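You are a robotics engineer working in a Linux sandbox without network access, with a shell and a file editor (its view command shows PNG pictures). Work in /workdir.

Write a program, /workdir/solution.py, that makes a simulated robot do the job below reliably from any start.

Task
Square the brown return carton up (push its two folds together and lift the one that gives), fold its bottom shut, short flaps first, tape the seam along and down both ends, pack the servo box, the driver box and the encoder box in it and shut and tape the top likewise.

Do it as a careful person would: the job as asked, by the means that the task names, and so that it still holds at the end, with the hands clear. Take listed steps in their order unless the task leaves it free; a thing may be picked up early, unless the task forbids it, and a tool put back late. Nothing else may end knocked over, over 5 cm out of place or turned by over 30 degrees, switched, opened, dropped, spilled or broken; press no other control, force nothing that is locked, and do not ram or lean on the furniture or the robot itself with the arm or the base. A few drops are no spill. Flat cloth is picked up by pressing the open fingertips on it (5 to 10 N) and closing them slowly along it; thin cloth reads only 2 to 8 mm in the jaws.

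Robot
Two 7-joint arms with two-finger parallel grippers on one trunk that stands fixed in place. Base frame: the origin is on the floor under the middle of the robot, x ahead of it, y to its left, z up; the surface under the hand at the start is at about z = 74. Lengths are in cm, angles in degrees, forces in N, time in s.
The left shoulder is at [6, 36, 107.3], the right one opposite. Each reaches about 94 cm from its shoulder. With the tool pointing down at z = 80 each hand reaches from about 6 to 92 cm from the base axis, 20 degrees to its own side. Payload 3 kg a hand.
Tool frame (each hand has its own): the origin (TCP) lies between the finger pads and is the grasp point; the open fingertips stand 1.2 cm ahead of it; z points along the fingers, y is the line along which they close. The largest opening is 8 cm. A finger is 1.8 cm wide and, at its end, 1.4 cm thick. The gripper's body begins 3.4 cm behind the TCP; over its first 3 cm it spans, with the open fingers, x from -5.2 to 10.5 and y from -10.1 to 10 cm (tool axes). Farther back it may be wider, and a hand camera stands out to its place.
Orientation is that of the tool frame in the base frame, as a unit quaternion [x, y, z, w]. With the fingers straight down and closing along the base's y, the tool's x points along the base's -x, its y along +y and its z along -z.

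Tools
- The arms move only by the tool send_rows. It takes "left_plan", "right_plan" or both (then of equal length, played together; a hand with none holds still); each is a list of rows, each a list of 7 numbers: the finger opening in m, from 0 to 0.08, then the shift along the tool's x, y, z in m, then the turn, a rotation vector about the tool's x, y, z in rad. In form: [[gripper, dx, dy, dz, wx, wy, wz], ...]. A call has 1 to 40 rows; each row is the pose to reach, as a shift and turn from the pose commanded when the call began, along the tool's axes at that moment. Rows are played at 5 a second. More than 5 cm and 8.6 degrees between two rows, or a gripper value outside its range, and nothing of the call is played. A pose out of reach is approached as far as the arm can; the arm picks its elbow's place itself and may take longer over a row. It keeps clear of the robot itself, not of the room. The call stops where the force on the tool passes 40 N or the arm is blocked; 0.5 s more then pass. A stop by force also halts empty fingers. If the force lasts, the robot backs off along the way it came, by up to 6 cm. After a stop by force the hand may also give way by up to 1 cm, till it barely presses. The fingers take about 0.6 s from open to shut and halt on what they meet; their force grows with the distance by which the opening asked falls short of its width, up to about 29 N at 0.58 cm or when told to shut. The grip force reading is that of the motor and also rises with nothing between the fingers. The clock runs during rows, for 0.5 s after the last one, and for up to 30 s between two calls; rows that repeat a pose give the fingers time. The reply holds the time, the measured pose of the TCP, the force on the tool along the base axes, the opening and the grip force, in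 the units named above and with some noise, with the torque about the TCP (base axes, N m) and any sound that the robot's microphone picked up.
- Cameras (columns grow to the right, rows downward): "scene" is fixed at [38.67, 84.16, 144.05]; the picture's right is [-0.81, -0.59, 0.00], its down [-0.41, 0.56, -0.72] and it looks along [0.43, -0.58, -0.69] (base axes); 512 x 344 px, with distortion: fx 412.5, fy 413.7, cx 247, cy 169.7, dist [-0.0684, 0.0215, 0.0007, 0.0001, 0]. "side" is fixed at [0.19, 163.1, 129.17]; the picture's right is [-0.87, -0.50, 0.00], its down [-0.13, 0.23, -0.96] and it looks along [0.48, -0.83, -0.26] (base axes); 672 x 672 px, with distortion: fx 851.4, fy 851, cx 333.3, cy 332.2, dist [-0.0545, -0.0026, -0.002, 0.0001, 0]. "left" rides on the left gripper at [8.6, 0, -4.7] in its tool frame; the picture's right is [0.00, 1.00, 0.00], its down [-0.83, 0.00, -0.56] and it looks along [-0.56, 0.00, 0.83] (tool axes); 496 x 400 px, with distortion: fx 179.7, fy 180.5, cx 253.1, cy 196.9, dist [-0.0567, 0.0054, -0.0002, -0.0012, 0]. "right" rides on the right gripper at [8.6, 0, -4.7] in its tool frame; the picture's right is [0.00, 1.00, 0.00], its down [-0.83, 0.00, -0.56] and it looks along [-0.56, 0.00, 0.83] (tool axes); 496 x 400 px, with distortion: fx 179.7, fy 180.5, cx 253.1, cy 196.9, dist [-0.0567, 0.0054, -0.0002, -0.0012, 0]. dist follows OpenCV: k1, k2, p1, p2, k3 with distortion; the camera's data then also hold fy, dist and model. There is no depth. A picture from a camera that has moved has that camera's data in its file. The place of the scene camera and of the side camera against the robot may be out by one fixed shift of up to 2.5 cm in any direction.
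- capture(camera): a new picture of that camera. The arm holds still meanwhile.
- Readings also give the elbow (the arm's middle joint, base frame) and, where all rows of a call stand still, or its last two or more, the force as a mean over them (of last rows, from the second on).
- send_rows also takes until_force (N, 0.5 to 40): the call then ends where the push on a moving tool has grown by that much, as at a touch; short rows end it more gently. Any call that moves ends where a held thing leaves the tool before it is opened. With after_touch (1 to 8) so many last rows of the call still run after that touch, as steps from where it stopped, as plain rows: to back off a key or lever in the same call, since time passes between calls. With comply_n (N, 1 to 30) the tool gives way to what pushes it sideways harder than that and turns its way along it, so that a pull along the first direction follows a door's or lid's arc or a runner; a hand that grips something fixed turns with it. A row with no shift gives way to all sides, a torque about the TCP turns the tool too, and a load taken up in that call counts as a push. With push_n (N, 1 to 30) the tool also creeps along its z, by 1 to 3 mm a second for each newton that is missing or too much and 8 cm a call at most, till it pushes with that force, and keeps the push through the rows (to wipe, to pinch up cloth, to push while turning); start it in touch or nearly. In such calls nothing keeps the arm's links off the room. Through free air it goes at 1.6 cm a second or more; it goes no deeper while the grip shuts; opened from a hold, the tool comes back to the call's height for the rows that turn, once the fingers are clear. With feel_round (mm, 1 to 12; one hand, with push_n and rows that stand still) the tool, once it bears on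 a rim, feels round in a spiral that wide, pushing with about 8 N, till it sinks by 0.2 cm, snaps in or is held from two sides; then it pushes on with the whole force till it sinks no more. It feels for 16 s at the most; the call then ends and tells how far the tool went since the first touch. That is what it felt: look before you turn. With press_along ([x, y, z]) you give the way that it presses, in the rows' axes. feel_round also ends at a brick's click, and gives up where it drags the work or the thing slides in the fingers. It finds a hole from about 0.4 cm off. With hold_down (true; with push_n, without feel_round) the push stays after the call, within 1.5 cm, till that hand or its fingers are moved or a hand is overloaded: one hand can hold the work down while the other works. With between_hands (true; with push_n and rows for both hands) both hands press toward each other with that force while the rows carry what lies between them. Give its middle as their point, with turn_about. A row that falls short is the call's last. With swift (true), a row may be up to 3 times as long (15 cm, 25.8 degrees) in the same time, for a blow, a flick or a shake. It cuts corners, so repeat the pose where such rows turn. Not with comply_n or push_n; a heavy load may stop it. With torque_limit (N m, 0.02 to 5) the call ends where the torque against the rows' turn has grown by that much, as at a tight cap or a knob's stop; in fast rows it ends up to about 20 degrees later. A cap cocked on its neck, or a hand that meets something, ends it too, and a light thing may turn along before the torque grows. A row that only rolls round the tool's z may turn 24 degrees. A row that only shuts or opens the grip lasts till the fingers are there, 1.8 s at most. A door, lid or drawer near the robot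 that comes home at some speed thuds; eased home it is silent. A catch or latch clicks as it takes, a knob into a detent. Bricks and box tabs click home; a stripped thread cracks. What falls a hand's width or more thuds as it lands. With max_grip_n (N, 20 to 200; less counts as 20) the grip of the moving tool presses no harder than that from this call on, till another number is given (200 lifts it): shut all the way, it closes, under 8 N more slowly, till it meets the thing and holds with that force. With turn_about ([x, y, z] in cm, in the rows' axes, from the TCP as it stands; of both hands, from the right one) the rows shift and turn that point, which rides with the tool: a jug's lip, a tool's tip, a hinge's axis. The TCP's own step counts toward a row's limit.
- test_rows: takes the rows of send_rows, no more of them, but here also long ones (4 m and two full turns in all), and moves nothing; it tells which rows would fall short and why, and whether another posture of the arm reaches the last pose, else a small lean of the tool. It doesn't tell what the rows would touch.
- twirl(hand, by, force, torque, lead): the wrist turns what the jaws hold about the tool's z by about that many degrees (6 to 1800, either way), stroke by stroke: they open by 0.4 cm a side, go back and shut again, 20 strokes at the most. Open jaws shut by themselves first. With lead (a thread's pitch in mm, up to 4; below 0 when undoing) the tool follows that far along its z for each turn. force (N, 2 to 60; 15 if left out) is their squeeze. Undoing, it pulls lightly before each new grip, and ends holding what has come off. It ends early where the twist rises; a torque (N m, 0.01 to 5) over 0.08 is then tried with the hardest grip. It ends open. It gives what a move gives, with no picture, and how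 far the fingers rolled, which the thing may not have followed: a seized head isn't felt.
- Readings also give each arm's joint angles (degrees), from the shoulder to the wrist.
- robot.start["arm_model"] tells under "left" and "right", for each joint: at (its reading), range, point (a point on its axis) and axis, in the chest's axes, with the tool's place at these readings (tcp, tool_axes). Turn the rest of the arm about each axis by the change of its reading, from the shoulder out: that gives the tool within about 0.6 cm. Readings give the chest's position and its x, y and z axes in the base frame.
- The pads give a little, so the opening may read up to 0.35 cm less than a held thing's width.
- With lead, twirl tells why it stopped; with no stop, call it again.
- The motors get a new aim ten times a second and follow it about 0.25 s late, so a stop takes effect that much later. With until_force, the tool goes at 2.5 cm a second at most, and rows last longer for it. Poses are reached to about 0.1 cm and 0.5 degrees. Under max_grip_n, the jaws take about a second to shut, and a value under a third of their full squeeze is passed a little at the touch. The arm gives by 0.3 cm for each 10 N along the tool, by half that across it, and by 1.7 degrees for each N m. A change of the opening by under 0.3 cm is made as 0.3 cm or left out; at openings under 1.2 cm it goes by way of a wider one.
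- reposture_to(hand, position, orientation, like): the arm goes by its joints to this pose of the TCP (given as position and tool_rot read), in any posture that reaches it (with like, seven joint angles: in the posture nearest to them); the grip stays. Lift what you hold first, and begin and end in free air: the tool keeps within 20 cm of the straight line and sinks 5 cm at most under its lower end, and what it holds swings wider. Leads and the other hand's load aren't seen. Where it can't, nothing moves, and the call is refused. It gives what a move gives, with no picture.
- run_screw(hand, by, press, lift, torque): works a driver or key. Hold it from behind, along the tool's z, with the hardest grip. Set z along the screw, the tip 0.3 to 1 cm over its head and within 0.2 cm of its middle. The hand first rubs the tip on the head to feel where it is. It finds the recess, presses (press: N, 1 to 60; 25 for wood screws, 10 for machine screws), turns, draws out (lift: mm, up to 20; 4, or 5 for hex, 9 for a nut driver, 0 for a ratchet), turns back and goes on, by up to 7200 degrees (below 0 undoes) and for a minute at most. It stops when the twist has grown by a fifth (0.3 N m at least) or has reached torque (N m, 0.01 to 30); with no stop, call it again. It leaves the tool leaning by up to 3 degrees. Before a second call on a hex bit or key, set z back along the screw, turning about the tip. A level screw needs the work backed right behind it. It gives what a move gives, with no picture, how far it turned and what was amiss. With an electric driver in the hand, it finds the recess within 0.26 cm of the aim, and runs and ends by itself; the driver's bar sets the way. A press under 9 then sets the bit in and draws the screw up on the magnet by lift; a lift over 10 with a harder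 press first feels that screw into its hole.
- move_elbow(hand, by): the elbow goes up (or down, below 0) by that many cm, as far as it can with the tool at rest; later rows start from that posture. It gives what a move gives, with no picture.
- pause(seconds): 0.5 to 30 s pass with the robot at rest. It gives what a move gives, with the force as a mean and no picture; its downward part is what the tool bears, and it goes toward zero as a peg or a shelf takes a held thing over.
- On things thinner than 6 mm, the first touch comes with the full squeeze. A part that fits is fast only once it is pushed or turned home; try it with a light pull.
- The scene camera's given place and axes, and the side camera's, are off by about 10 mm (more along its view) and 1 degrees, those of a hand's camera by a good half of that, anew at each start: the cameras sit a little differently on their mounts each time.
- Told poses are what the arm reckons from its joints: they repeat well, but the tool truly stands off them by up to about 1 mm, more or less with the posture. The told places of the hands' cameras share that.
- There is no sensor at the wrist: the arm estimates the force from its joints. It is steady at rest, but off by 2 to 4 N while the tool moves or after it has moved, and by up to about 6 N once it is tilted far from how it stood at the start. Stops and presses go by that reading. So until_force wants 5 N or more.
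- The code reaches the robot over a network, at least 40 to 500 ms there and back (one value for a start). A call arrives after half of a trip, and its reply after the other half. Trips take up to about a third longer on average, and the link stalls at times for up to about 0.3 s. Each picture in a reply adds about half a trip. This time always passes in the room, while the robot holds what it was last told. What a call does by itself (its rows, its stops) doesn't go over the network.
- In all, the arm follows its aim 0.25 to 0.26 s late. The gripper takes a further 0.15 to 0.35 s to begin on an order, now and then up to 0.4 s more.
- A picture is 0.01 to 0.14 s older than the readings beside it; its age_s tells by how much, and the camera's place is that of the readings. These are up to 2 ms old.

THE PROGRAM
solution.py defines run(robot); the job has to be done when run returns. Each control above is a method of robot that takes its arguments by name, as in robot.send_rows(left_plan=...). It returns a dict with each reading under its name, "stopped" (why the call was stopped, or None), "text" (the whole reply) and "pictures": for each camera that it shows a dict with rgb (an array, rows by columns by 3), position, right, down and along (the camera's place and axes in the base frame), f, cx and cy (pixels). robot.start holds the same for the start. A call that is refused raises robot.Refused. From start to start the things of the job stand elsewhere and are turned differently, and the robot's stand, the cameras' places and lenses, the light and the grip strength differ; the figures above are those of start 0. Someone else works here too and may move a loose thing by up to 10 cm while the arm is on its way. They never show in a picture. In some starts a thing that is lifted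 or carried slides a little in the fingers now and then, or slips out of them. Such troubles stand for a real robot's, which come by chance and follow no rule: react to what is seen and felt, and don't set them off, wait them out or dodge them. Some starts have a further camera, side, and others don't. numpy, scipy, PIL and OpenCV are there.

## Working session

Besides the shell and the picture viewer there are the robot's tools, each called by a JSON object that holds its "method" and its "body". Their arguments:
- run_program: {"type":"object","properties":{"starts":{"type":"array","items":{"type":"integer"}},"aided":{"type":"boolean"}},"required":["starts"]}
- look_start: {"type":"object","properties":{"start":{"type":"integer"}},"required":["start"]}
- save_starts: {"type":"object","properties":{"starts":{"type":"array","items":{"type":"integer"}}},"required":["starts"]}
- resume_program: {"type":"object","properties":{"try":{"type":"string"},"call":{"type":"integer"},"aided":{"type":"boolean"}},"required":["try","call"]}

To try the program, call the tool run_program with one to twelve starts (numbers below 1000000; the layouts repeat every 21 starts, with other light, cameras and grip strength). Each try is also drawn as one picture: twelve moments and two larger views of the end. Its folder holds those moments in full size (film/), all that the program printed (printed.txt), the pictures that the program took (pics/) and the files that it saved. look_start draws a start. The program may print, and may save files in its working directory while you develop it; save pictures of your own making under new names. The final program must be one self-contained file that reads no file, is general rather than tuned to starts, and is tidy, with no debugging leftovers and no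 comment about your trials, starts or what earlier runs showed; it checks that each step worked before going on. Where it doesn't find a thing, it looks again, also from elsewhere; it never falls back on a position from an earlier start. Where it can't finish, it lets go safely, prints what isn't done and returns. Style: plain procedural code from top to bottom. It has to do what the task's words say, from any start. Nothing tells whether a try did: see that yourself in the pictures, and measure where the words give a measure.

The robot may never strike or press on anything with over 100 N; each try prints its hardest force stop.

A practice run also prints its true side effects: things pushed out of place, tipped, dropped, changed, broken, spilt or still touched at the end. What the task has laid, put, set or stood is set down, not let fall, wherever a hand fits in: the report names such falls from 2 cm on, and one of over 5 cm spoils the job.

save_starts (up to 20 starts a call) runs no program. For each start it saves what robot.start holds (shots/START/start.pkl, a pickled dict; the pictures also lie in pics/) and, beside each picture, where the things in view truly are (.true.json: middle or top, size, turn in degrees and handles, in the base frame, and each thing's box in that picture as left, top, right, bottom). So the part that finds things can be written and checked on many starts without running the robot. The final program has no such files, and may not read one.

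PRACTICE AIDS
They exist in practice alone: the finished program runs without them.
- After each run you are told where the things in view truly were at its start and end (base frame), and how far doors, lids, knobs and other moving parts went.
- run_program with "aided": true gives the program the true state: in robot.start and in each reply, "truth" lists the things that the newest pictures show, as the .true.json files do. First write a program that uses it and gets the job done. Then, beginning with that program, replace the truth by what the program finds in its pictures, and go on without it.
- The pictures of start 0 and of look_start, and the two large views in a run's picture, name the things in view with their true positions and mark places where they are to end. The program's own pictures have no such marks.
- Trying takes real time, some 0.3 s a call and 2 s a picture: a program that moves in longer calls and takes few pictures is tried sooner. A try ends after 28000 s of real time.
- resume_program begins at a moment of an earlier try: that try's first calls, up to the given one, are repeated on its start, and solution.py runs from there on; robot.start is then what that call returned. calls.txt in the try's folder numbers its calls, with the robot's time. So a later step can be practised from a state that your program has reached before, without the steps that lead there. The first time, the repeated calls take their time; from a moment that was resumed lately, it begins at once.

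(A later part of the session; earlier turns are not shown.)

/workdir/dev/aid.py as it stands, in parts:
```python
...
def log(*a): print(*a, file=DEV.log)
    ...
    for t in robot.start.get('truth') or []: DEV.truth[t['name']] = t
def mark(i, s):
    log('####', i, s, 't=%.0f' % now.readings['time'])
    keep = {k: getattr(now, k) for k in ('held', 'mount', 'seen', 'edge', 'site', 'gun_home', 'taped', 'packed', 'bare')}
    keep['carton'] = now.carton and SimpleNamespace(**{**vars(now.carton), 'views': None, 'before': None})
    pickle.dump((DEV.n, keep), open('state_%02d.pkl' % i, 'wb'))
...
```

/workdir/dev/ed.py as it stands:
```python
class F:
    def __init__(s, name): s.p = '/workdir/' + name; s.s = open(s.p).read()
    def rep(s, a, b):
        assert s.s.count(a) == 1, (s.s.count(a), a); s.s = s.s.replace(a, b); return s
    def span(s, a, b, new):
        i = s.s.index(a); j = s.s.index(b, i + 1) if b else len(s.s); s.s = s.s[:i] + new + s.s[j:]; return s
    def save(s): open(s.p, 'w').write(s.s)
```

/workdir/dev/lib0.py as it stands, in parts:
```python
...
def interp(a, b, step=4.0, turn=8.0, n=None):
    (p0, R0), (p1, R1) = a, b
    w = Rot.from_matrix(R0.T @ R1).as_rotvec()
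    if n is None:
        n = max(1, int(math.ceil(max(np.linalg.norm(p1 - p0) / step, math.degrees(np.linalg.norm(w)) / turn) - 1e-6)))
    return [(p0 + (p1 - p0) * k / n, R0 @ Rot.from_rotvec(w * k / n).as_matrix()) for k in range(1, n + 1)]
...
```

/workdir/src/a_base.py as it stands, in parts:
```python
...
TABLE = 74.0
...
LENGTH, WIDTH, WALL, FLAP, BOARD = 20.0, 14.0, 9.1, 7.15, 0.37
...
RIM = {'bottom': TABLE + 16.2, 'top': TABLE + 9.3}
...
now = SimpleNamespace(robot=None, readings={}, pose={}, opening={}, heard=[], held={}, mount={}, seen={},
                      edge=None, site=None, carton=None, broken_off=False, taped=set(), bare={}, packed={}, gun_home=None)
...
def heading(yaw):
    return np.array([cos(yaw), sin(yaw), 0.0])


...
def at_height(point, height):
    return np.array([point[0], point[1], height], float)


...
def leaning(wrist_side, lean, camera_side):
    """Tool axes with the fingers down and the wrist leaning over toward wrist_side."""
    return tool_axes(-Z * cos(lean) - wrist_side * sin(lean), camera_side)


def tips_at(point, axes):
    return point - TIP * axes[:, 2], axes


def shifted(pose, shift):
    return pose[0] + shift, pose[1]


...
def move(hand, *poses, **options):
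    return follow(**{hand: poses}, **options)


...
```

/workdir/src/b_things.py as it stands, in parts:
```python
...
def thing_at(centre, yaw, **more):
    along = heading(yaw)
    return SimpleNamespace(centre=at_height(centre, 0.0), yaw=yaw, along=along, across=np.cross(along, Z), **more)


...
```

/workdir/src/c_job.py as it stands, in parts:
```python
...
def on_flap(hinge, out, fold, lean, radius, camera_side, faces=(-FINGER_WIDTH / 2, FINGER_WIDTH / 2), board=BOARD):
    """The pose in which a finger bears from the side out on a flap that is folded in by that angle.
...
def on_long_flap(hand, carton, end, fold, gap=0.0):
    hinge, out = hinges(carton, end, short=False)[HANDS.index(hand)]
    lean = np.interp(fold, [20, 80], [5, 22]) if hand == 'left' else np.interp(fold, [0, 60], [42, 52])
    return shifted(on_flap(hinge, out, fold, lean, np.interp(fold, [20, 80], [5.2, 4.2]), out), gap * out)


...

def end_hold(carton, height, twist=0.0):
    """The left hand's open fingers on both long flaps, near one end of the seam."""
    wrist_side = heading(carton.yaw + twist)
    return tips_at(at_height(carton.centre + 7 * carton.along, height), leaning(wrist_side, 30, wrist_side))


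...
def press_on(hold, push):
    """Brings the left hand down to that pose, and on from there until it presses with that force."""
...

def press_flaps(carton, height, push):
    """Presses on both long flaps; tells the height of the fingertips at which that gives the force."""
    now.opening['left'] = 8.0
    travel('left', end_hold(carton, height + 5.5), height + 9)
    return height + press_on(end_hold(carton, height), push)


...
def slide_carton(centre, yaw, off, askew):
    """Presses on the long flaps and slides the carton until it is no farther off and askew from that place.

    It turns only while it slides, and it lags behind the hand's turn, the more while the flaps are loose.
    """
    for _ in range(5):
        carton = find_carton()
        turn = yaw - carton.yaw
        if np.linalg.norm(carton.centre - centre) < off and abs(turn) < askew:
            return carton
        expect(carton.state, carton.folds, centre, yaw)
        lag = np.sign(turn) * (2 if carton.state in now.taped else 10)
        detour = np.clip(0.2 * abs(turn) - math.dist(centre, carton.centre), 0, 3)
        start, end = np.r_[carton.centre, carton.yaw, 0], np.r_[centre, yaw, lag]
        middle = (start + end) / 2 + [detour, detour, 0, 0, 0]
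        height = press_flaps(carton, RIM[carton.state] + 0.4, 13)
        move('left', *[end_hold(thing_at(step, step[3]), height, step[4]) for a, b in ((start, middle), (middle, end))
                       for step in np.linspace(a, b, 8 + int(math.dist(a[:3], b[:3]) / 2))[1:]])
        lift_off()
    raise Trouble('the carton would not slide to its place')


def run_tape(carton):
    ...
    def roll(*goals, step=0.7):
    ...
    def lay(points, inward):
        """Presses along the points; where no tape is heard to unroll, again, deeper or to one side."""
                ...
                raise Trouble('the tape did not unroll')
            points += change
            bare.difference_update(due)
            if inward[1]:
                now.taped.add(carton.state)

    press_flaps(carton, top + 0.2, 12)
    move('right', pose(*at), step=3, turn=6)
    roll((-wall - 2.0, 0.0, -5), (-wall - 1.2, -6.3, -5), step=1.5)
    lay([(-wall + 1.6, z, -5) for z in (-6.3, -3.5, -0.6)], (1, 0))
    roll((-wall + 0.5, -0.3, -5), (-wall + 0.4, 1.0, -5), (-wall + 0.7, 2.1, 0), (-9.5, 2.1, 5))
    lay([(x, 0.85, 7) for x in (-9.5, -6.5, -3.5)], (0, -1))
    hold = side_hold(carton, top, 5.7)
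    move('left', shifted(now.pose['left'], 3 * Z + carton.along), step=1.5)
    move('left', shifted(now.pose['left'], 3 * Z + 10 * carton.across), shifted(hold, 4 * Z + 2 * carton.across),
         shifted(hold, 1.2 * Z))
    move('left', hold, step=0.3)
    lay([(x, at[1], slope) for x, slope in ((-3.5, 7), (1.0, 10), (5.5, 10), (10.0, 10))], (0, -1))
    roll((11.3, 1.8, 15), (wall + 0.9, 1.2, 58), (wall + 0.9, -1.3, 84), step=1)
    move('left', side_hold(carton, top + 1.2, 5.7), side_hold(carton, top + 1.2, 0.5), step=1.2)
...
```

{"method": "resume_program", "body": {"try": "067_start14", "call": 147}}

```text
start 14: the program ran to its end; ended at 399 s after 31 calls; force stops 0; side effects: pk carton back bottom is still touched; pk carton front bottom is still touched; pk gun is still touched; picture: runs/070_start14/film.png
truly, at the start (base frame, cm): brown return carton middle [74.4, 26.5, 74.2], turned -102.0 degrees; servo box middle [82.9, 61.6, 76.1], turned 24.0 degrees; brown return carton inside top [70.5, 27.3, 81.3], turned -102.0 degrees; driver box middle [77.1, 45.1, 75.5], turned 27.0 degrees; encoder box middle [81.8, -26.1, 75.7], turned -163.0 degrees; brown return carton right bottom flap middle [63.4, 11.4, 74.4], turned to -0.0 degrees (shut 90.0, open 0.0); brown return carton back bottom flap middle [63.6, 14.4, 75.1], turned to 0.0 degrees (shut 90.0, open 0.0); brown return carton back wall middle [71.6, 12.8, 75.1], turned to 178.0 degrees (shut 90.0, open 0.0); brown return carton left bottom flap middle [67.4, 31.0, 74.8], turned to 0.0 degrees (shut 90.0, open 0.0); brown return carton front bottom flap middle [66.5, 28.1, 74.2], turned to 0.0 degrees (shut 90.0, open 0.0)
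truly, at the end (base frame, cm): brown return carton middle [67.2, -8.8, 85.6], turned -6.0 degrees; servo box middle [82.9, 61.6, 76.1], turned 24.0 degrees; brown return carton inside top [67.8, -1.6, 89.6], turned -6.0 degrees; driver box middle [67.2, 58.0, 75.5], turned 0.0 degrees; encoder box middle [81.8, -26.1, 75.7], turned -163.0 degrees; brown return carton left bottom flap middle [61.2, -1.0, 89.9], turned to 89.2 degrees (shut 90.0, open 0.0); brown return carton left wall middle [57.7, -0.6, 85.6], turned to 90.1 degrees (shut 90.0, open 0.0); red tape gun middle [78.6, -2.2, 103.7], turned -10.0 degrees; brown return carton back bottom flap middle [68.2, 2.0, 90.6], turned to 83.5 degrees (shut 90.0, open 0.0); brown return carton front bottom flap middle [67.5, -5.3, 90.7], turned to 82.2 degrees (shut 90.0, open 0.0); brown return carton back wall middle [68.5, 5.5, 85.6], turned to 89.9 degrees (shut 90.0, open 0.0); brown return carton right bottom flap middle [74.4, -2.3, 89.9], turned to 89.2 degrees (shut 90.0, open 0.0); brown return carton left top flap middle [57.7, -0.6, 77.9], turned to 0.0 degrees (shut 90.0, open 0.0); brown return carton back top flap middle [68.5, 5.5, 77.5], turned to 0.2 degrees (shut 90.0, open 0.0); brown return carton right wall middle [78.0, -2.6, 85.6], turned to 90.1 degrees (shut 90.0, open 0.0)
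truly, parts that move: brown return carton right bottom flap turns from 90 (shut) to 0 (open) degrees: -0 at the start, -0 to 89.2 on the way, 89.2 at the end; brown return carton back bottom flap turns from 90 (shut) to 0 (open) degrees: 0 at the start, 0 to 83.8 on the way, 83.5 at the end; brown return carton back wall turns from 90 (shut) to 0 (open) degrees: 178 at the start, 89.3 to 178 on the way, 89.9 at the end; brown return carton left bottom flap turns from 90 (shut) to 0 (open) degrees: 0 at the start, 0 to 89.3 on the way, 89.2 at the end; brown return carton front bottom flap turns from 90 (shut) to 0 (open) degrees: 0 at the start, 0 to 82.3 on the way, 82.2 at the end; brown return carton left wall turns from 90 (shut) to 0 (open) degrees: 89.4 at the start, 89.4 to 90.7 on the way, 90.1 at the end; brown return carton left top flap turns from 90 (shut) to 0 (open) degrees: 0 at the start, 0 to 0 on the way, 0 at the end; brown return carton front top flap turns from 90 (shut) to 0 (open) degrees: 5.3 at the start, 5.2 to 6.5 on the way, 5.3 at the end
free -5 [-0.8 -2.3 -4.2] 2.19 | d1.6 [ 3.9 -1.7 -5.2] 2.32 | z-3.5 [ 2.7 -0.7 -6.2] 2.32 | z-0.6 [ 2.9 -0.5 -5.5] 2.32 | off [-1.3 -1.2 -3.9] 2.19 | free -1 [ 0.3 -0.7 -4.4] 2.19 | d1.6 [ 4.3 -1.2 -5. ] 2.3 | z-3.5 [ 3.6 -1.1 -5.7] 2.32 rip | z-0.6 [ 2.8 -0.8 -6. ] 2.32 rip | off [-0.7 -0.8 -5.5] 2.19 | free 4 [-0.8 -1.  -4.4] 2.19 snap | d1.6 [ 4.6 -0.2 -4.7] 2.3 | z-3.5 [ 3.3 -0.3 -6.2] 2.3 | z-0.6 [ 2.6 -0.6 -5.2] 2.32 rip rip | off [-0.6 -0.5 -5.5] 2.19 | free 18 [ 0.  -1.  -3.1] 2.19 snap | d1.6 [ 8.4 -1.1 -3.2] 2.24 | z-3.5 [ 3.5 -1.  -6.2] 2.27 rip | z-0.6 [ 2.8 -1.8 -5.4] 2.27 | off [-1.8 -1.3 -4.8] 2.19 | free 24 [-0.8 -0.7 -3.9] 2.19 snap | d1.6 [ 6.3 -0.8 -3.8] 2.32 | z-3.5 [ 2.2 -1.2 -5.2] 2.27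 | z-0.6 [ 1.5 -1.  -5.9] 2.27 rip | off [-1.8 -0.2 -5.1] 2.19 | free 30 [-1.1 -0.8 -3.4] 2.19 snap | d1.6 [20.1 -1.6 -0.8] 2.32 | z-3.5 [ 1.5 -2.3 -4.1] 2.3 | z-0.6 [ 1.4 -3.  -5.1] 2.24 | off [-2.1 -1.8 -4.4] 2.19 rip snap |
```

```bash
cd /workdir; cat > /tmp/p.py <<'E'
exec(open('/workdir/dev/ed.py').read())
f = F('src/c_job.py')
f.rep("""    roll((-wall - 2.0, 0.0, -5), (-wall - 1.2, -6.3, -5), step=1.5)
    lay([(-wall + 1.6, z, -5) for z in (-6.3, -3.5, -0.6)], (1, 0))
    roll((-wall + 0.5, -0.3, -5), (-wall + 0.4, 1.0, -5), (-wall + 0.7, 2.1, 0), (-9.5, 2.1, 5))
""", """    roll((-wall - 2.0, 0.0, 8), (-wall - 1.2, -6.3, 8), step=1.5)
    lay([(-wall + 1.6, z, 8) for z in (-6.3, -2.7, -0.6)], (1, 0))
    roll((-wall + 0.5, -0.3, 8), (-wall + 0.4, 1.0, 8), (-wall + 0.7, 2.1, 7), (-9.5, 2.1, 7))
""")
f.rep("""    return shifted(on_flap(hinge, out, fold, lean, np.interp(fold, [20, 80], [5.2, 4.2]), out), gap * out)
""", """    radius = 5.0 if hand == 'left' else np.interp(fold, [20, 55], [5.2, 5.9])
    return shifted(on_flap(hinge, out, fold, lean, radius, out), gap * out)
""")
f.rep('''def end_hold(carton, height, twist=0.0):
    """The left hand's open fingers on both long flaps, near one end of the seam."""
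    wrist_side = heading(carton.yaw + twist)
    return tips_at(at_height(carton.centre + 7 * carton.along, height), leaning(wrist_side, 30, wrist_side))
''', '''def end_hold(carton, height, along, twist=0.0):
    """The left hand's open fingers on both long flaps, that far along the seam from its middle."""
    wrist_side = heading(carton.yaw + twist)
    return tips_at(at_height(carton.centre + along * carton.along, height), leaning(wrist_side, 30, wrist_side))
''')
f.rep("def press_flaps(carton, height, push):", "def press_flaps(carton, height, push, along=7.0):")
f.rep("end_hold(carton, height + 5.5), height + 9)", "end_hold(carton, height + 5.5, along), height + 9)")
f.rep("press_on(end_hold(carton, height), push)", "press_on(end_hold(carton, height, along), push)")
f.rep("""    It turns only while it slides, and it lags behind the hand's turn, the more while the flaps are loose.
""", """    It turns only while it slides, and it lags behind the hand's turn, the more while the flaps are loose.
    It turns best when it is held near one end, but it would tip over if it were pulled along by that end.
""")
f.rep("""        height = press_flaps(carton, RIM[carton.state] + 0.4, 13)
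        move('left', *[end_hold(thing_at(step, step[3]), height, step[4]) for a, b in ((start, middle), (middle, end))
                       for step in np.linspace(a, b, 8 + int(math.dist(a[:3], b[:3]) / 2))[1:]])
""", """        pulled = max((middle - start)[:3] @ carton.along, (end - middle)[:3] @ heading(yaw)) > 1
        along = LENGTH / 2 - 0.46 * (RIM[carton.state] - TABLE) if pulled else 7.0
        height = press_flaps(carton, RIM[carton.state] + 0.4, 13, along)
        move('left', *[end_hold(thing_at(step, step[3]), height, along, step[4])
                       for a, b in ((start, middle), (middle, end))
                       for step in np.linspace(a, b, 8 + int(math.dist(a[:3], b[:3]) / 2))[1:]])
""")
f.save()
f = F('dev/aid.py')
f.rep("""def mark(i, s):
    log('####', i, s, 't=%.0f' % now.readings['time'])""", """_set_jaws = set_jaws
def set_jaws(hand, opening, max_grip=200):
    r = _set_jaws(hand, opening, max_grip)
    if opening == 0: log('   grip', hand, now.readings[hand + '_grasp_force'])
    return r
def mark(i, s):
    log('####', i, s, 't=%.0f' % now.readings['time'])""").save()
E
python3 /tmp/p.py; dev/go 0 99 - 4
```

```text
(no output)
```

{"method": "run_program", "body": {"starts": [13,14,15,16], "aided": true}}

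```text
start 13: the program ran to its end; ended at 1525 s after 613 calls; force stops 0; side effects: pk gun is still touched; picture: runs/071_start13/film.png
truly, at the start (base frame, cm): brown return carton middle [72.4, 36.8, 74.2], turned -90.0 degrees; servo box middle [77.0, 56.5, 76.1], turned 119.0 degrees; brown return carton inside top [68.4, 36.7, 81.3], turned -90.0 degrees; driver box middle [72.5, 72.7, 75.5], turned 87.0 degrees; encoder box middle [76.8, -21.0, 75.7], turned -41.0 degrees; brown return carton right bottom flap middle [64.7, 19.7, 74.4], turned to -0.0 degrees (shut 90.0, open 0.0); red tape gun middle [78.9, 4.1, 76.9], turned 2.0 degrees; brown return carton back bottom flap middle [64.3, 22.7, 75.1], turned to 0.0 degrees (shut 90.0, open 0.0); brown return carton right wall middle [72.5, 19.7, 74.4], turned to 2.0 degrees (shut 90.0, open 0.0); brown return carton back wall middle [72.4, 22.8, 75.1], turned to 178.0 degrees (shut 90.0, open 0.0); brown return carton right top flap middle [80.2, 19.8, 74.4], turned to -0.0 degrees (shut 90.0, open 0.0); brown return carton left bottom flap middle [64.6, 39.7, 74.8], turned to 0.0 degrees (shut 90.0, open 0.0); brown return carton back top flap middle [80.6, 22.8, 75.1], turned to 0.0 degrees (shut 90.0, open 0.0); brown return carton front bottom flap middle [64.2, 36.7, 74.2], turned to 0.0 degrees (shut 90.0, open 0.0); brown return carton left wall middle [72.3, 39.8, 74.8], turned to 2.0 degrees (shut 90.0, open 0.0)
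truly, at the end (base frame, cm): brown return carton middle [72.0, 3.1, 78.7], turned -23.0 degrees; servo box middle [63.6, -0.7, 76.8], turned 68.0 degrees; brown return carton inside top [69.3, -3.5, 74.8], turned -23.0 degrees; driver box middle [75.4, -5.4, 76.2], turned 68.0 degrees; encoder box middle [70.1, -3.6, 76.2], turned -113.0 degrees; red tape gun middle [70.5, -22.3, 103.9], turned 0.0 degrees; brown return carton back top flap middle [67.7, -7.9, 85.8], turned to 46.5 degrees (shut 90.0, open 0.0); brown return carton back wall middle [66.7, -10.3, 78.7], turned to 90.8 degrees (shut 90.0, open 0.0); brown return carton right top flap middle [75.5, -6.2, 83.1], turned to 87.0 degrees (shut 90.0, open 0.0); brown return carton left top flap middle [63.3, -1.0, 83.2], turned to 85.7 degrees (shut 90.0, open 0.0); brown return carton right wall middle [78.8, -7.5, 78.7], turned to 89.2 degrees (shut 90.0, open 0.0); brown return carton back bottom flap middle [68.1, -7.0, 74.2], turned to 90.0 degrees (shut 90.0, open 0.0); brown return carton front top flap middle [73.1, 5.6, 85.6], turned to -49.7 degrees (shut 90.0, open 0.0); brown return carton left wall middle [60.0, 0.3, 78.7], turned to 89.2 degrees (shut 90.0, open 0.0); brown return carton right bottom flap middle [75.5, -6.2, 74.5], turned to 89.7 degrees (shut 90.0, open 0.0); brown return carton left bottom flap middle [63.3, -1.0, 74.5], turned to 89.7 degrees (shut 90.0, open 0.0)
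truly, parts that move: brown return carton right bottom flap turns from 90 (shut) to 0 (open) degrees: -0 at the start, -0 to 154.6 on the way, 89.7 at the end; brown return carton back bottom flap turns from 90 (shut) to 0 (open) degrees: 0 at the start, 0 to 90.2 on the way, 90 at the end; brown return carton right wall turns from 90 (shut) to 0 (open) degrees: 2 at the start, 2 to 135 on the way, 89.2 at the end; brown return carton back wall turns from 90 (shut) to 0 (open) degrees: 178 at the start, 45 to 178 on the way, 90.8 at the end; brown return carton right top flap turns from 90 (shut) to 0 (open) degrees: -0 at the start, -137.9 to 126 on the way, 87 at the end; brown return carton left bottom flap turns from 90 (shut) to 0 (open) degrees: 0 at the start, 0 to 157 on the way, 89.7 at the end; brown return carton back top flap turns from 90 (shut) to 0 (open) degrees: 0 at the start, -101.7 to 90.3 on the way, 46.5 at the end; brown return carton front bottom flap turns from 90 (shut) to 0 (open) degrees: 0 at the start, 0 to 90.4 on the way, 90 at the end
TROUBLE 15 325 the left hand fell short of its place
TROUBLE 16 408 the carton would not slide to its place
TROUBLE 16 474 the carton would not slide to its place
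TROUBLE 16 541 the carton would not slide to its place
TROUBLE 16 608 the carton would not slide to its place

start 14: the program ran to its end; ended at 1547 s after 633 calls; force stops 0; side effects: pk gun is still touched; picture: runs/071_start14/film.png
truly, at the start (base frame, cm): brown return carton middle [74.4, 26.5, 74.2], turned -102.0 degrees; servo box middle [82.9, 61.6, 76.1], turned 24.0 degrees; brown return carton inside top [70.5, 27.3, 81.3], turned -102.0 degrees; driver box middle [77.1, 45.1, 75.5], turned 27.0 degrees; encoder box middle [81.8, -26.1, 75.7], turned -163.0 degrees; brown return carton right bottom flap middle [63.4, 11.4, 74.4], turned to -0.0 degrees (shut 90.0, open 0.0); brown return carton back bottom flap middle [63.6, 14.4, 75.1], turned to 0.0 degrees (shut 90.0, open 0.0); brown return carton back wall middle [71.6, 12.8, 75.1], turned to 178.0 degrees (shut 90.0, open 0.0); brown return carton left bottom flap middle [67.4, 31.0, 74.8], turned to 0.0 degrees (shut 90.0, open 0.0); brown return carton front bottom flap middle [66.5, 28.1, 74.2], turned to 0.0 degrees (shut 90.0, open 0.0)
truly, at the end (base frame, cm): brown return carton middle [72.7, 2.3, 78.7], turned -26.0 degrees; servo box middle [63.9, -1.0, 76.8], turned -115.0 degrees; brown return carton inside top [69.5, -4.1, 74.8], turned -26.0 degrees; driver box middle [75.4, -6.4, 76.2], turned -117.0 degrees; encoder box middle [70.4, -4.4, 76.2], turned -115.0 degrees; red tape gun middle [70.4, -22.3, 103.8], turned 0.0 degrees; brown return carton back top flap middle [67.6, -8.4, 85.8], turned to 46.1 degrees (shut 90.0, open 0.0); brown return carton right top flap middle [75.5, -7.1, 83.1], turned to 86.9 degrees (shut 90.0,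 open 0.0); brown return carton back wall middle [66.5, -10.7, 78.7], turned to 90.7 degrees (shut 90.0, open 0.0); brown return carton left top flap middle [63.6, -1.2, 83.2], turned to 85.7 degrees (shut 90.0, open 0.0); brown return carton right wall middle [78.7, -8.7, 78.7], turned to 89.3 degrees (shut 90.0, open 0.0); brown return carton back bottom flap middle [68.1, -7.5, 74.2], turned to 90.0 degrees (shut 90.0, open 0.0); brown return carton front top flap middle [73.9, 4.7, 85.6], turned to -49.0 degrees (shut 90.0, open 0.0); brown return carton right bottom flap middle [75.5, -7.1, 74.5], turned to 89.7 degrees (shut 90.0, open 0.0); brown return carton left wall middle [60.4, 0.3, 78.7], turned to 89.3 degrees (shut 90.0, open 0.0); brown return carton left bottom flap middle [63.7, -1.2, 74.5], turned to 89.7 degrees (shut 90.0, open 0.0)
truly, parts that move: brown return carton right bottom flap turns from 90 (shut) to 0 (open) degrees: -0 at the start, -0 to 157.9 on the way, 89.7 at the end; brown return carton back bottom flap turns from 90 (shut) to 0 (open) degrees: 0 at the start, 0 to 90.3 on the way, 90 at the end; brown return carton back wall turns from 90 (shut) to 0 (open) degrees: 178 at the start, 45 to 178 on the way, 90.7 at the end; brown return carton left bottom flap turns from 90 (shut) to 0 (open) degrees: 0 at the start, 0 to 155.8 on the way, 89.7 at the end; brown return carton front bottom flap turns from 90 (shut) to 0 (open) degrees: 0 at the start, 0 to 90.4 on the way, 90 at the end; brown return carton left wall turns from 90 (shut) to 0 (open) degrees: 2 at the start, 2 to 135 on the way, 89.3 at the end; brown return carton left top flap turns from 90 (shut) to 0 (open) degrees: 0 at the start, -134.2 to 123 on the way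, 85.7 at the end; brown return carton back top flap turns from 90 (shut) to 0 (open) degrees: 0 at the start, -103.3 to 90.3 on the way, 46.1 at the end
TROUBLE 15 345 the left hand fell short of its place
TROUBLE 16 428 the carton would not slide to its place
TROUBLE 16 494 the carton would not slide to its place
TROUBLE 16 559 the carton would not slide to its place
TROUBLE 16 628 the carton would not slide to its place

start 15: the program ran to its end; ended at 1346 s after 557 calls; force stops 0; side effects: none; picture: runs/071_start15/film.png
truly, at the start (base frame, cm): brown return carton middle [72.3, 36.0, 74.2], turned -90.0 degrees; servo box middle [62.4, 60.4, 76.1], turned -167.0 degrees; brown return carton inside top [68.3, 36.0, 81.3], turned -90.0 degrees; driver box middle [81.2, 57.5, 75.5], turned 130.0 degrees; encoder box middle [63.4, -12.8, 75.7], turned -80.0 degrees; red tape gun middle [75.2, 2.4, 76.9], turned 2.0 degrees; brown return carton right bottom flap middle [64.6, 19.0, 74.4], turned to -0.0 degrees (shut 90.0, open 0.0); brown return carton back bottom flap middle [64.2, 22.0, 75.1], turned to 0.0 degrees (shut 90.0, open 0.0); brown return carton back wall middle [72.3, 22.0, 75.1], turned to 178.0 degrees (shut 90.0, open 0.0); brown return carton left bottom flap middle [64.6, 39.0, 74.8], turned to 0.0 degrees (shut 90.0, open 0.0); brown return carton front bottom flap middle [64.2, 36.0, 74.2], turned to 0.0 degrees (shut 90.0, open 0.0); brown return carton back top flap middle [80.4, 22.0, 75.1], turned to 0.0 degrees (shut 90.0, open 0.0); brown return carton left wall middle [72.3, 39.0, 74.8], turned to 2.0 degrees (shut 90.0, open 0.0)
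truly, at the end (base frame, cm): brown return carton middle [70.4, 23.7, 78.7], turned -94.0 degrees; servo box middle [64.6, 29.7, 76.8], turned -2.0 degrees; brown return carton inside top [63.3, 24.2, 74.8], turned -94.0 degrees; driver box middle [63.8, 17.7, 76.2], turned -4.0 degrees; encoder box middle [63.7, 23.7, 76.0], turned 176.0 degrees; brown return carton left top flap middle [63.7, 30.7, 82.9], turned to 89.7 degrees (shut 90.0, open 0.0); brown return carton left wall middle [63.9, 34.3, 78.7], turned to 89.7 degrees (shut 90.0, open 0.0); brown return carton back top flap middle [59.7, 24.3, 83.3], turned to 90.1 degrees (shut 90.0, open 0.0); brown return carton front top flap middle [66.9, 23.9, 83.3], turned to 90.0 degrees (shut 90.0, open 0.0); brown return carton back wall middle [56.1, 24.6, 78.7], turned to 90.3 degrees (shut 90.0, open 0.0); brown return carton left bottom flap middle [63.7, 30.7, 74.5], turned to 89.7 degrees (shut 90.0, open 0.0); brown return carton right top flap middle [62.8, 17.5, 82.9], turned to 89.7 degrees (shut 90.0, open 0.0); brown return carton back bottom flap middle [59.7, 24.3, 74.2], turned to 90.0 degrees (shut 90.0, open 0.0); brown return carton front bottom flap middle [66.9, 23.9, 74.2], turned to 90.0 degrees (shut 90.0, open 0.0); red tape gun middle [75.4, 2.3, 76.9], turned 2.0 degrees; brown return carton right wall middle [62.6, 14.0, 78.7], turned to 89.7 degrees (shut 90.0, open 0.0)
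truly, parts that move: brown return carton right bottom flap turns from 90 (shut) to 0 (open) degrees: -0 at the start, -0 to 155.5 on the way, 89.7 at the end; brown return carton back bottom flap turns from 90 (shut) to 0 (open) degrees: 0 at the start, 0 to 90.3 on the way, 90 at the end; brown return carton back wall turns from 90 (shut) to 0 (open) degrees: 178 at the start, 45 to 178 on the way, 90.3 at the end; brown return carton left bottom flap turns from 90 (shut) to 0 (open) degrees: 0 at the start, 0 to 158.6 on the way, 89.7 at the end; brown return carton front bottom flap turns from 90 (shut) to 0 (open) degrees: 0 at the start, 0 to 90.3 on the way, 90 at the end; brown return carton back top flap turns from 90 (shut) to 0 (open) degrees: 0 at the start, -102 to 90.3 on the way, 90.1 at the end; brown return carton left wall turns from 90 (shut) to 0 (open) degrees: 2 at the start, 2 to 135 on the way, 89.7 at the end; brown return carton left top flap turns from 90 (shut) to 0 (open) degrees: 0 at the start, -138 to 123 on the way, 89.7 at the end
TROUBLE 16 402 the carton would not slide to its place
TROUBLE 16 455 the carton would not slide to its place

start 16: the program ran to its end; ended at 1484 s after 628 calls; force stops 0; side effects: none; picture: runs/071_start16/film.png
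truly, at the start (base frame, cm): brown return carton middle [75.5, 30.0, 74.2], turned -121.0 degrees; servo box middle [69.2, 50.2, 76.1], turned -92.0 degrees; brown return carton inside top [72.2, 32.1, 81.3], turned -121.0 degrees; driver box middle [85.0, 48.6, 75.5], turned -164.0 degrees; encoder box middle [64.6, -15.6, 75.7], turned -53.0 degrees; brown return carton right bottom flap middle [60.1, 19.5, 74.4], turned to -0.0 degrees (shut 90.0, open 0.0); brown return carton right wall middle [66.7, 15.5, 74.4], turned to 2.0 degrees (shut 90.0, open 0.0); brown return carton back bottom flap middle [61.3, 22.3, 75.1], turned to 0.0 degrees (shut 90.0, open 0.0); brown return carton back wall middle [68.2, 18.1, 75.1], turned to 178.0 degrees (shut 90.0, open 0.0); brown return carton back top flap middle [75.2, 13.8, 75.1], turned to 0.0 degrees (shut 90.0, open 0.0); red tape gun middle [76.6, 0.0, 76.9], turned 3.0 degrees; brown return carton front bottom flap middle [68.6, 34.3, 74.2], turned to 0.0 degrees (shut 90.0, open 0.0); brown return carton left bottom flap middle [70.5, 36.6, 74.8], turned to 0.0 degrees (shut 90.0, open 0.0); brown return carton left wall middle [77.1, 32.6, 74.8], turned to 2.0 degrees (shut 90.0, open 0.0); brown return carton front top flap middle [82.5, 25.8, 74.2], turned to 0.0 degrees (shut 90.0, open 0.0)
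truly, at the end (base frame, cm): brown return carton middle [70.2, 21.7, 78.7], turned -93.0 degrees; servo box middle [64.1, 28.4, 76.8], turned -2.0 degrees; brown return carton inside top [63.1, 22.0, 74.8], turned -93.0 degrees; driver box middle [63.1, 16.0, 76.2], turned 176.0 degrees; encoder box middle [63.9, 21.2, 76.2], turned 178.0 degrees; brown return carton left top flap middle [63.4, 28.6, 82.9], turned to 89.7 degrees (shut 90.0, open 0.0); brown return carton left wall middle [63.5, 32.2, 78.7], turned to 89.7 degrees (shut 90.0, open 0.0); brown return carton back top flap middle [59.4, 22.2, 83.3], turned to 90.1 degrees (shut 90.0, open 0.0); brown return carton front top flap middle [66.7, 21.9, 83.3], turned to 90.0 degrees (shut 90.0, open 0.0); brown return carton back wall middle [55.9, 22.3, 78.7], turned to 90.3 degrees (shut 90.0, open 0.0); brown return carton left bottom flap middle [63.4, 28.6, 74.5], turned to 89.7 degrees (shut 90.0, open 0.0); brown return carton right top flap middle [62.7, 15.4, 82.9], turned to 89.7 degrees (shut 90.0, open 0.0); brown return carton back bottom flap middle [59.4, 22.2, 74.2], turned to 90.0 degrees (shut 90.0, open 0.0); brown return carton right wall middle [62.5, 11.8, 78.7], turned to 89.7 degrees (shut 90.0, open 0.0); brown return carton front bottom flap middle [66.7, 21.9, 74.2], turned to 90.0 degrees (shut 90.0, open 0.0); red tape gun middle [76.7, 0.0, 76.9], turned 3.0 degrees
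truly, parts that move: brown return carton right bottom flap turns from 90 (shut) to 0 (open) degrees: -0 at the start, -0 to 156.3 on the way, 89.7 at the end; brown return carton right wall turns from 90 (shut) to 0 (open) degrees: 2 at the start, 2 to 135 on the way, 89.7 at the end; brown return carton back bottom flap turns from 90 (shut) to 0 (open) degrees: 0 at the start, 0 to 90 on the way, 90 at the end; brown return carton back wall turns from 90 (shut) to 0 (open) degrees: 178 at the start, 45 to 178 on the way, 90.3 at the end; brown return carton back top flap turns from 90 (shut) to 0 (open) degrees: 0 at the start, -105.1 to 90.3 on the way, 90.1 at the end; brown return carton front bottom flap turns from 90 (shut) to 0 (open) degrees: 0 at the start, 0 to 90 on the way, 90 at the end; brown return carton left bottom flap turns from 90 (shut) to 0 (open) degrees: 0 at the start, 0 to 158.7 on the way, 89.7 at the end; brown return carton left wall turns from 90 (shut) to 0 (open) degrees: 2 at the start, 2 to 135 on the way, 89.7 at the end
TROUBLE 12 293 the fingers came down on the servo box
TROUBLE 16 442 the carton would not slide to its place
TROUBLE 16 497 the carton would not slide to its place
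TROUBLE 16 547 the carton would not slide to its place
```

```bash
cd /workdir; sed -n '/#### 15 /,$p' runs/071_start13/log.txt | cut -c1-190 | sed -n 1,26p; echo; for s in 15 16; do sed -n '/#### 16 /,$p' runs/071_start$s/log.txt | grep -E "slide_carton|carton top|TROUBLE|press_on:....? L" | cut -c1-150 | head -24; echo; done
```

```text
#### 15 packing the encoder box t=781
311 carton_views:700 L58.3,30.6,104.2 F-0,0,1 R57.5,3.7,104.0 F1,0,0 | fb=90  
   carton top [68.68 16.76] 88 sh-1 s0.77 [-72 -73 -50 -52] err [-0.04 -0.31] 0.1 true [-71, -72, -50, -52]
314 fold_short_flaps:1165 L69.4,40.1,81.2 F0,-1,0 R67.9,-6.6,81.2 F-1,-1,-0 |   
315 fold_short_flaps:1166 L69.1,28.3,81.4 F-0,-5,6 R68.3,5.1,81.4 F2,3,4 | C75.9,16.6,78.7_y-92_t90 bt=-52 lt=123 rt=126 [servo_69.4,23.2,76.8_y-2_t0] [drive_69.2,10.5,76.2_y-1_t0] [encod_69
316 fold_short_flaps:1167 L69.1,29.0,85.3 F0,-1,-1 R68.3,4.5,85.3 F0,1,-2 | lt=60 rt=61  
317 fold_short_flaps:1168 L69.0,29.0,93.3 F-0,-0,-0 R68.3,4.4,93.2 F0,0,-1 |   
318 carton_views:700 L58.3,30.5,104.1 F0,-2,-0 R57.3,3.7,104.2 F1,0,-1 |   
   carton top [68.63 16.7 ] 88 sh-0 s0.73 [ 60 117 -49 -51] err [-0.09 -0.06] -0.1 true [60, 61, -50, -52]
321 fold_long_flaps_in_turn:1195 L72.8,16.6,91.4 F1,0,0 R53.6,17.3,85.5 F0,-1,1 q71,42,-23 |   
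322 fold_long_flaps_in_turn:1196 L72.9,16.6,84.4 F0,-0,3 | lt=89 rt=90  
323 fold_long_flaps_in_turn:1197 R65.5,16.8,85.2 F1,0,8 q66,56,-29 | C76.3,16.6,78.7_y-92_t90 bt=86 [servo_69.8,23.2,76.8_y-2_t0] [drive_69.6,10.5,76.2_y-1_t0] [encod_69.5,16.0,76.2_y177_t4]
324 fold_long_flaps_in_turn:1198 L72.9,16.6,87.5 F-0,-0,-0 | rt=89  
325 fold_long_flaps_in_turn:1199 L82.6,16.6,88.9 F-0,2,2 | ft=-53 rt=90 [encod_69.4,16.0,76.2_y177_t4]  
   >> left hand out of reach, approached as far as the arm can: row 6 (row 6: the arm is stretched; short by 0.7 cm and 0.0 degrees)
   limit? left [10.3, 74.4, 14.1, 25.1, -12.6, 85.8, -165.8]
TROUBLE the left hand fell short of its place
326 rest:235 L58.0,46.0,105.9 F-1,-2,-0 | bt=87 ft=-50  
327 rest:235 R55.9,-18.0,105.8 F0,1,-1 | bt=42 lt=85 rt=87 [encod_69.5,16.0,76.2_y177_t4]  
328 carton_views:700 L58.3,30.6,104.0 F-1,-0,-0 R57.2,3.7,103.9 F1,0,-1 | fb=90  
   carton top [69.05 16.66] 87 sh-2 s0.66 [ 85  99 110  43] err [-0.07 -0.11] -1.1 true [85, 87, -50, 42]
   carton top [69.21 16.64] 88 sh-0 s0.62 [110 110 -50  41] err [ 0.09 -0.13] 0.1 true [85, 87, -50, 42]
   carton top [69.05 16.66] 87 sh-2 s0.66 [ 85  99 110  43] err [-0.07 -0.11] -1.1 true [85, 87, -50, 42]
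331 fold_long_flaps_in_turn:1195 L73.3,16.4,91.6 F-1,-0,1 R59.0,17.1,88.8 F1,-0,-1 q80,48,-39 |   
332 fold_long_flaps_in_turn:1196 L73.4,16.4,84.7 F-1,-1,2 | lt=87  
333 fold_long_flaps_in_turn:1197 R65.8,16.8,85.2 F0,-0,6 q78,64,-46 | C76.4,16.6,78.7_y-92_t90 bt=86 lt=89 rt=90 [servo_69.9,23.2,76.8_y-2_t0]  

360 press_on:1289 L65.0,25.4,85.4 F-1,-1,13 q-16,30,22 | bt=83 ft=81 lt=89 rt=89 sw16.5,0.1  
361 slide_carton:1327 L58.5,-0.7,85.2 F1,3,9 q91,49,-50 | C66.5,3.5,78.7_y-22_t90 bt=87 ft=86 lt=90 rt=90 [servo_58.9,-0.1,76.8_y69_t0] [drive_70.1,-4
   carton top [63.99 -3.25] 157 sh-1 s0.65 [ 92 102  44  42] err [ 0.17 -0.09] -0.5 true [86, 86, 44, 44]
368 press_on:1289 L57.0,-0.5,85.5 F-0,-2,12 | bt=81 ft=81 lt=89 rt=89 [encod_64.4,-2.9,76.0_y-112_t0] sw16.5,0.1  
369 press_on:1293 L57.0,-0.5,85.4 F0,0,13 | bt=84 ft=84 sw16.5,0.0  
371 slide_carton:1327 L58.5,-0.8,85.0 F-1,3,11 q86,45,-45 R66.0,-24.0,104.0 F1,-2,-4 o2.21 | bt=90 ft=90 lt=90 rt=90 [drive_70.1,-4.7,76.2_y67_t0]  
   carton top [64.05 -3.28] 158 sh-1 s0.68 [ 94 113  47  45] err [ 0.22 -0.12] -0.1 true [86, 86, 47, 46]
378 press_on:1289 L57.1,-0.4,85.3 F-0,-1,12 | bt=85 ft=84 lt=89 rt=89 sw16.5,0.1  
380 press_on:1293 L57.1,-0.4,85.2 F3,-1,14 | bt=88 ft=87 lt=90 rt=90  
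381 slide_carton:1327 L58.5,-0.7,85.0 F-3,3,13 q83,42,-43 | bt=90 ft=89 sw16.5,0.1  
   carton top [64.11 -3.29] 158 sh-2 s0.69 [ 96 115  48  47] err [ 0.27 -0.12] -0.1 true [87, 86, 48, 47]
388 press_on:1289 L57.1,-0.5,85.3 F-0,-1,11 | bt=85 ft=84 lt=89 rt=89 sw17.1,0.0  
390 press_on:1293 L57.1,-0.4,85.1 F2,-2,14 | bt=88 ft=88 lt=90 rt=90 sw17.7,0.1  
391 slide_carton:1327 L58.6,-0.7,85.0 F0,2,13 q82,41,-42 | bt=90 ft=90  
   carton top [64.07 -3.21] 158 sh-1 s0.71 [ 94 104  49  46] err [ 0.24 -0.04] -0.1 true [87, 86, 48, 47]
398 press_on:1289 L57.2,-0.5,85.4 F3,-1,12 | bt=83 ft=83 lt=89 rt=89  
400 press_on:1293 L57.2,-0.5,85.1 F1,-1,14 | bt=87 ft=88 lt=90 rt=90 sw17.7,0.1  
401 slide_carton:1327 L58.6,-0.8,85.0 F-1,3,14 q81,41,-41 | bt=90 ft=90 [servo_59.0,-0.1,76.8_y70_t0] [drive_70.1,-4.7,76.2_y68_t0] sw17.7,0.0  
TROUBLE the carton would not slide to its place
   carton top [64.11 -3.25] 158 sh-2 s0.68 [ 94 113  49  47] err [ 0.28 -0.08] 0.1 true [87, 86, 49, 47]
   carton top [64.11 -3.24] 158 sh-2 s0.68 [ 93 113  49  47] err [ 0.27 -0.08] 0.1 true [87, 86, 49, 47]
   carton top [64.12 -3.25] 158 sh-2 s0.68 [ 93 112  48  47] err [ 0.29 -0.08] 0.1 true [87, 86, 49, 47]
414 press_on:1289 L57.1,-0.6,85.3 F-2,-2,12 | bt=83 ft=84 lt=89 rt=89  
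415 slide_carton:1327 L58.4,-0.8,85.2 F-1,1,9 q61,32,-28 | C66.5,3.6,78.7_y-22_t90 bt=87 ft=86  

401 press_on:1289 L65.3,24.5,85.5 F1,-2,18 | bt=83 ft=79 lt=89 rt=89  
402 slide_carton:1327 L58.5,-0.7,85.3 F-2,3,10 q91,49,-50 | C66.7,3.0,78.8_y-24_t90 bt=86 ft=85 [servo_58.2,-0.3,76.8_y66_t0] [drive_69.4,-5.7,76.2_y-
   carton top [63.82 -3.52] 155 sh-1 s0.68 [ 95 122  40  42] err [0.02 0.05] -0.6 true [86, 86, 42, 42]
409 press_on:1289 L57.1,-0.3,85.4 F0,-2,14 | bt=84 ft=82 lt=89 rt=89  
411 press_on:1293 L57.0,-0.4,85.2 F-2,-2,15 | bt=87 ft=86 lt=90 rt=90  
412 slide_carton:1327 L58.6,-0.6,85.0 F-1,2,14 q87,46,-46 | C66.8,3.5,78.8_y-22_t90 bt=90 ft=90 [servo_58.4,-0.2,76.8_y69_t0] [drive_69.9,-5.0,76.2_y-
   carton top [64.24 -3.13] 158 sh-2 s0.70 [ 97 119  45  45] err [0.11 0.04] -0.1 true [86, 86, 47, 45]
419 press_on:1289 L57.2,-0.3,85.3 F1,-2,14 | bt=84 ft=84 lt=89 rt=89  
421 slide_carton:1327 L58.6,-0.6,85.1 F-0,2,12 q84,43,-44 | C66.8,3.5,78.8_y-21_t90 bt=89 ft=88 lt=90 rt=90  
   carton top [64.25 -3.11] 158 sh-1 s0.70 [ 97 119  46  45] err [-0.   0.1] -0.9 true [87, 86, 47, 45]
428 press_on:1289 L57.3,-0.2,85.3 F-0,-2,14 | bt=85 ft=84 lt=89 rb=90 rt=89  
430 press_on:1293 L57.3,-0.2,85.1 F-1,-2,15 | C66.8,3.5,78.7_y-21_t90 bt=89 ft=88 lt=90 rt=90  
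431 slide_carton:1327 L58.6,-0.6,85.0 F1,0,14 q82,42,-42 | C66.7,3.5,78.8_y-21_t90 bt=90 ft=90 [servo_58.4,-0.3,76.8_y70_t0] [drive_69.9,-5.0,76.2_y-1
   carton top [64.25 -3.15] 159 sh-2 s0.71 [ 97 117  47  46] err [0.1  0.07] -0.4 true [87, 86, 48, 46]
438 press_on:1289 L57.2,-0.4,85.3 F0,-2,13 | bt=84 ft=83 lt=89 rt=89  
440 press_on:1293 L57.2,-0.4,85.1 F0,-2,15 | bt=88 ft=88 lt=90 rt=90  
441 slide_carton:1327 L58.6,-0.7,85.0 F-1,3,14 q81,41,-41 | C66.6,3.8,78.8_y-19_t90 bt=90 ft=90 [servo_58.4,-0.2,76.8_y71_t0] [drive_70.0,-4.7,76.2_y-
TROUBLE the carton would not slide to its place
   carton top [64.34 -2.97] 160 sh-2 s0.65 [96 98 47 84] err [ 0.17 -0.02] 0.1 true [87, 86, 49, 46]
   carton top [64.31 -2.93] 160 sh-1 s0.69 [ 95 119  48  46] err [0.14 0.03] -0.2 true [87, 86, 49, 46]
   carton top [64.3  -2.94] 160 sh-2 s0.66 [ 94 119  48  84] err [0.13 0.02] -0.4 true [87, 86, 49, 46]
454 press_on:1289 L57.2,-0.4,85.4 F1,-2,13 q51,30,-21 | bt=82 ft=82 lt=89 rb=90 rt=89 sw18.7,-0.2  
456 slide_carton:1327 L58.5,-0.8,85.1 F-2,2,10 q62,33,-29 | C66.6,3.8,78.7_y-19_t90 bt=88 ft=87 lt=90 rt=90 [encod_65.3,-2.4,76.2_y-109_t4]  
   carton top [64.27 -2.9 ] 160 sh-1 s0.66 [ 95 119  47  42] err [-0.01  0.09] -1.3 true [87, 86, 49, 46]
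```

```bash
cd /workdir; cat dev/fv.py; nproc; sed -n '/#### 12 /,/#### 13/p' runs/071_start16/log.txt | cut -c1-170 | head -24; grep -h "grip" runs/071*/log.txt | sort | uniq -c | sort -k3,4 | awk '{printf "%s:%s ", $3,$4}'
```

```text
"""fv.py out.png scale fit.pkl... : redo carton fits offline and draw them"""
exec(open('/workdir/dev/vis.py').read())
def true_carton(tr,state):
    T=lambda n: tr.get(n) or tr.get('brown return carton '+n)
    t = T('brown return carton'); yaw = 90 + S.wrapped(t['yaw'] - 90, 180)
    if yaw < 30: yaw += 180
    c = np.array(t['centre']); ac = np.cross(S.heading(yaw), S.Z)
    if state == 'bottom': c = c + 7.18 * ac
    if state == 'top': c = c - 7.18 * ac
    if T('left wall'): c = c - S.heading(t['yaw']) * 7 * S.sin(T('left wall')['now'] - 90)
    return S.thing_at(c, yaw), T('left wall') and T('left wall')['now']
def refit(f,state=None):
    d=pickle.load(open(f,'rb')); fs=[glob.glob(os.path.dirname(f)+'/look_%03d_*'%k)[0] for k in d['looks']]
    S.now.mount.update(pickle.load(open(fs[0],'rb'))['mount']); vs=[load(x) for x in fs]
    x=S.fit_carton(vs,S.thing_at(*d['expected'],state=state or d['state'],folds=d['folds']),d['reach']); t,w=true_carton(vs[-1].truth,d['state'])
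    print(f.split('runs/')[-1],x.state,'s%.2f sh%.0f'%(x.score,x.shear),x.folds.round(),'err',(x.centre-t.centre)[:2],'%.1f'%(x.yaw-t.yaw),'wall',w)
    return x,vs
if __name__=='__main__':
    ims=[]
    for f in sys.argv[3:]:
        x,vs=refit(f)
        b=S.placed(S.carton_shape(x.state),np.r_[x.centre[:2],x.yaw,x.shear,x.folds])
        for v in vs:
            sc=int(sys.argv[2]); ims.append(draw(v,S.on_blocks(b,S.outline(v,b,.7))[0],sc)[50*sc:290*sc,130*sc:380*sc])
    if sys.argv[1]!='-': montage(sys.argv[1],ims,2)
2
#### 12 opening its top t=641
285 rest_both:241 L58.0,46.0,106.0 F1,-2,0 q-33,-2,21 R56.0,-18.1,106.0 F-1,0,-1 |   
286 raise_elbow:226 L58.0,46.0,106.0 F2,-2,0 R56.0,-18.1,106.0 F-1,0,-0 |   
287 look_down:622 L62.2,58.2,89.5 F0,-2,0 |   
289 look_down:622 L62.1,57.9,89.4 F0,-1,1 | fb=90  
   found servo box [62.48 58.14] 180 s0.91 err [0.18 0.14] -0.2
291 pick_up:767 L62.7,58.1,83.2 F-0,-3,2 o7.39 | [servo_62.2,59.0,76.1_y-179_t0]  
   pre servo box s0.89
293 pick_up:770 L62.7,58.2,79.5 F1,-1,3 o7.39 | [servo_61.5,63.2,76.1_y-179_t0]  stopped in row 10 (left hand): the force on the tool changed by as much as was asked; the
TROUBLE the fingers came down on the servo box
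294 rest:235 L58.0,46.2,106.1 F0,-1,0 | rb=90  
295 rest:235 |   
296 rest_both:241 L58.0,46.0,106.0 F0,-1,0 |   
297 look_down:622 L62.1,58.4,89.5 F1,-1,-1 |   
299 look_down:622 L62.2,58.0,89.3 F1,-3,-0 | fb=90  
   found servo box [61.6  63.37] -179 s0.89 err [0.1  0.17] 0.3
301 pick_up:767 L61.8,63.3,83.3 F1,-1,0 o7.39 | rb=90  
   pre servo box s0.91
303 pick_up:770 L61.8,63.4,78.3 F-0,-2,0 o7.39 |   
304 pick_up:772 L61.8,63.4,78.3 F0,-2,1 o5.15 | [servo_61.5,63.4,76.1_y-179_t0]  
   grip left 15.9
305 pack:890 L61.7,63.3,79.3 F1,-2,-3 o5.15 | [servo_61.4,63.3,77.1_y-179_t0]  
306 pack:891 L64.7,23.7,93.4 F0,-2,-3 o5.15 q-3,19,21 | bb=90 fb=90 [servo_65.0,24.5,91.3_y4_t20]  
307 pack:891 L64.8,22.6,93.4 F1,-1,-3 o5.15 q-2,20,21 | [servo_65.1,23.4,91.3_y-1_t22]  
left:15.6 left:15.9 left:16.0 left:17.5 left:17.7 left:18.1 left:18.6 left:20.7 left:20.8 left:20.9 left:21.2 right:15.6 right:16.2 right:17.9 right:18.3 right:20.6 right:20.9 right:21.1 right:21.2 right:21.3 right:26.6 right:26.7 right:26.8 right:27.0 right:27.2 right:27.3 right:30.5 right:30.6 right:30.9 right:31.1 right:31.5 right:31.7 right:32.8 right:33.0 right:33.3 
```

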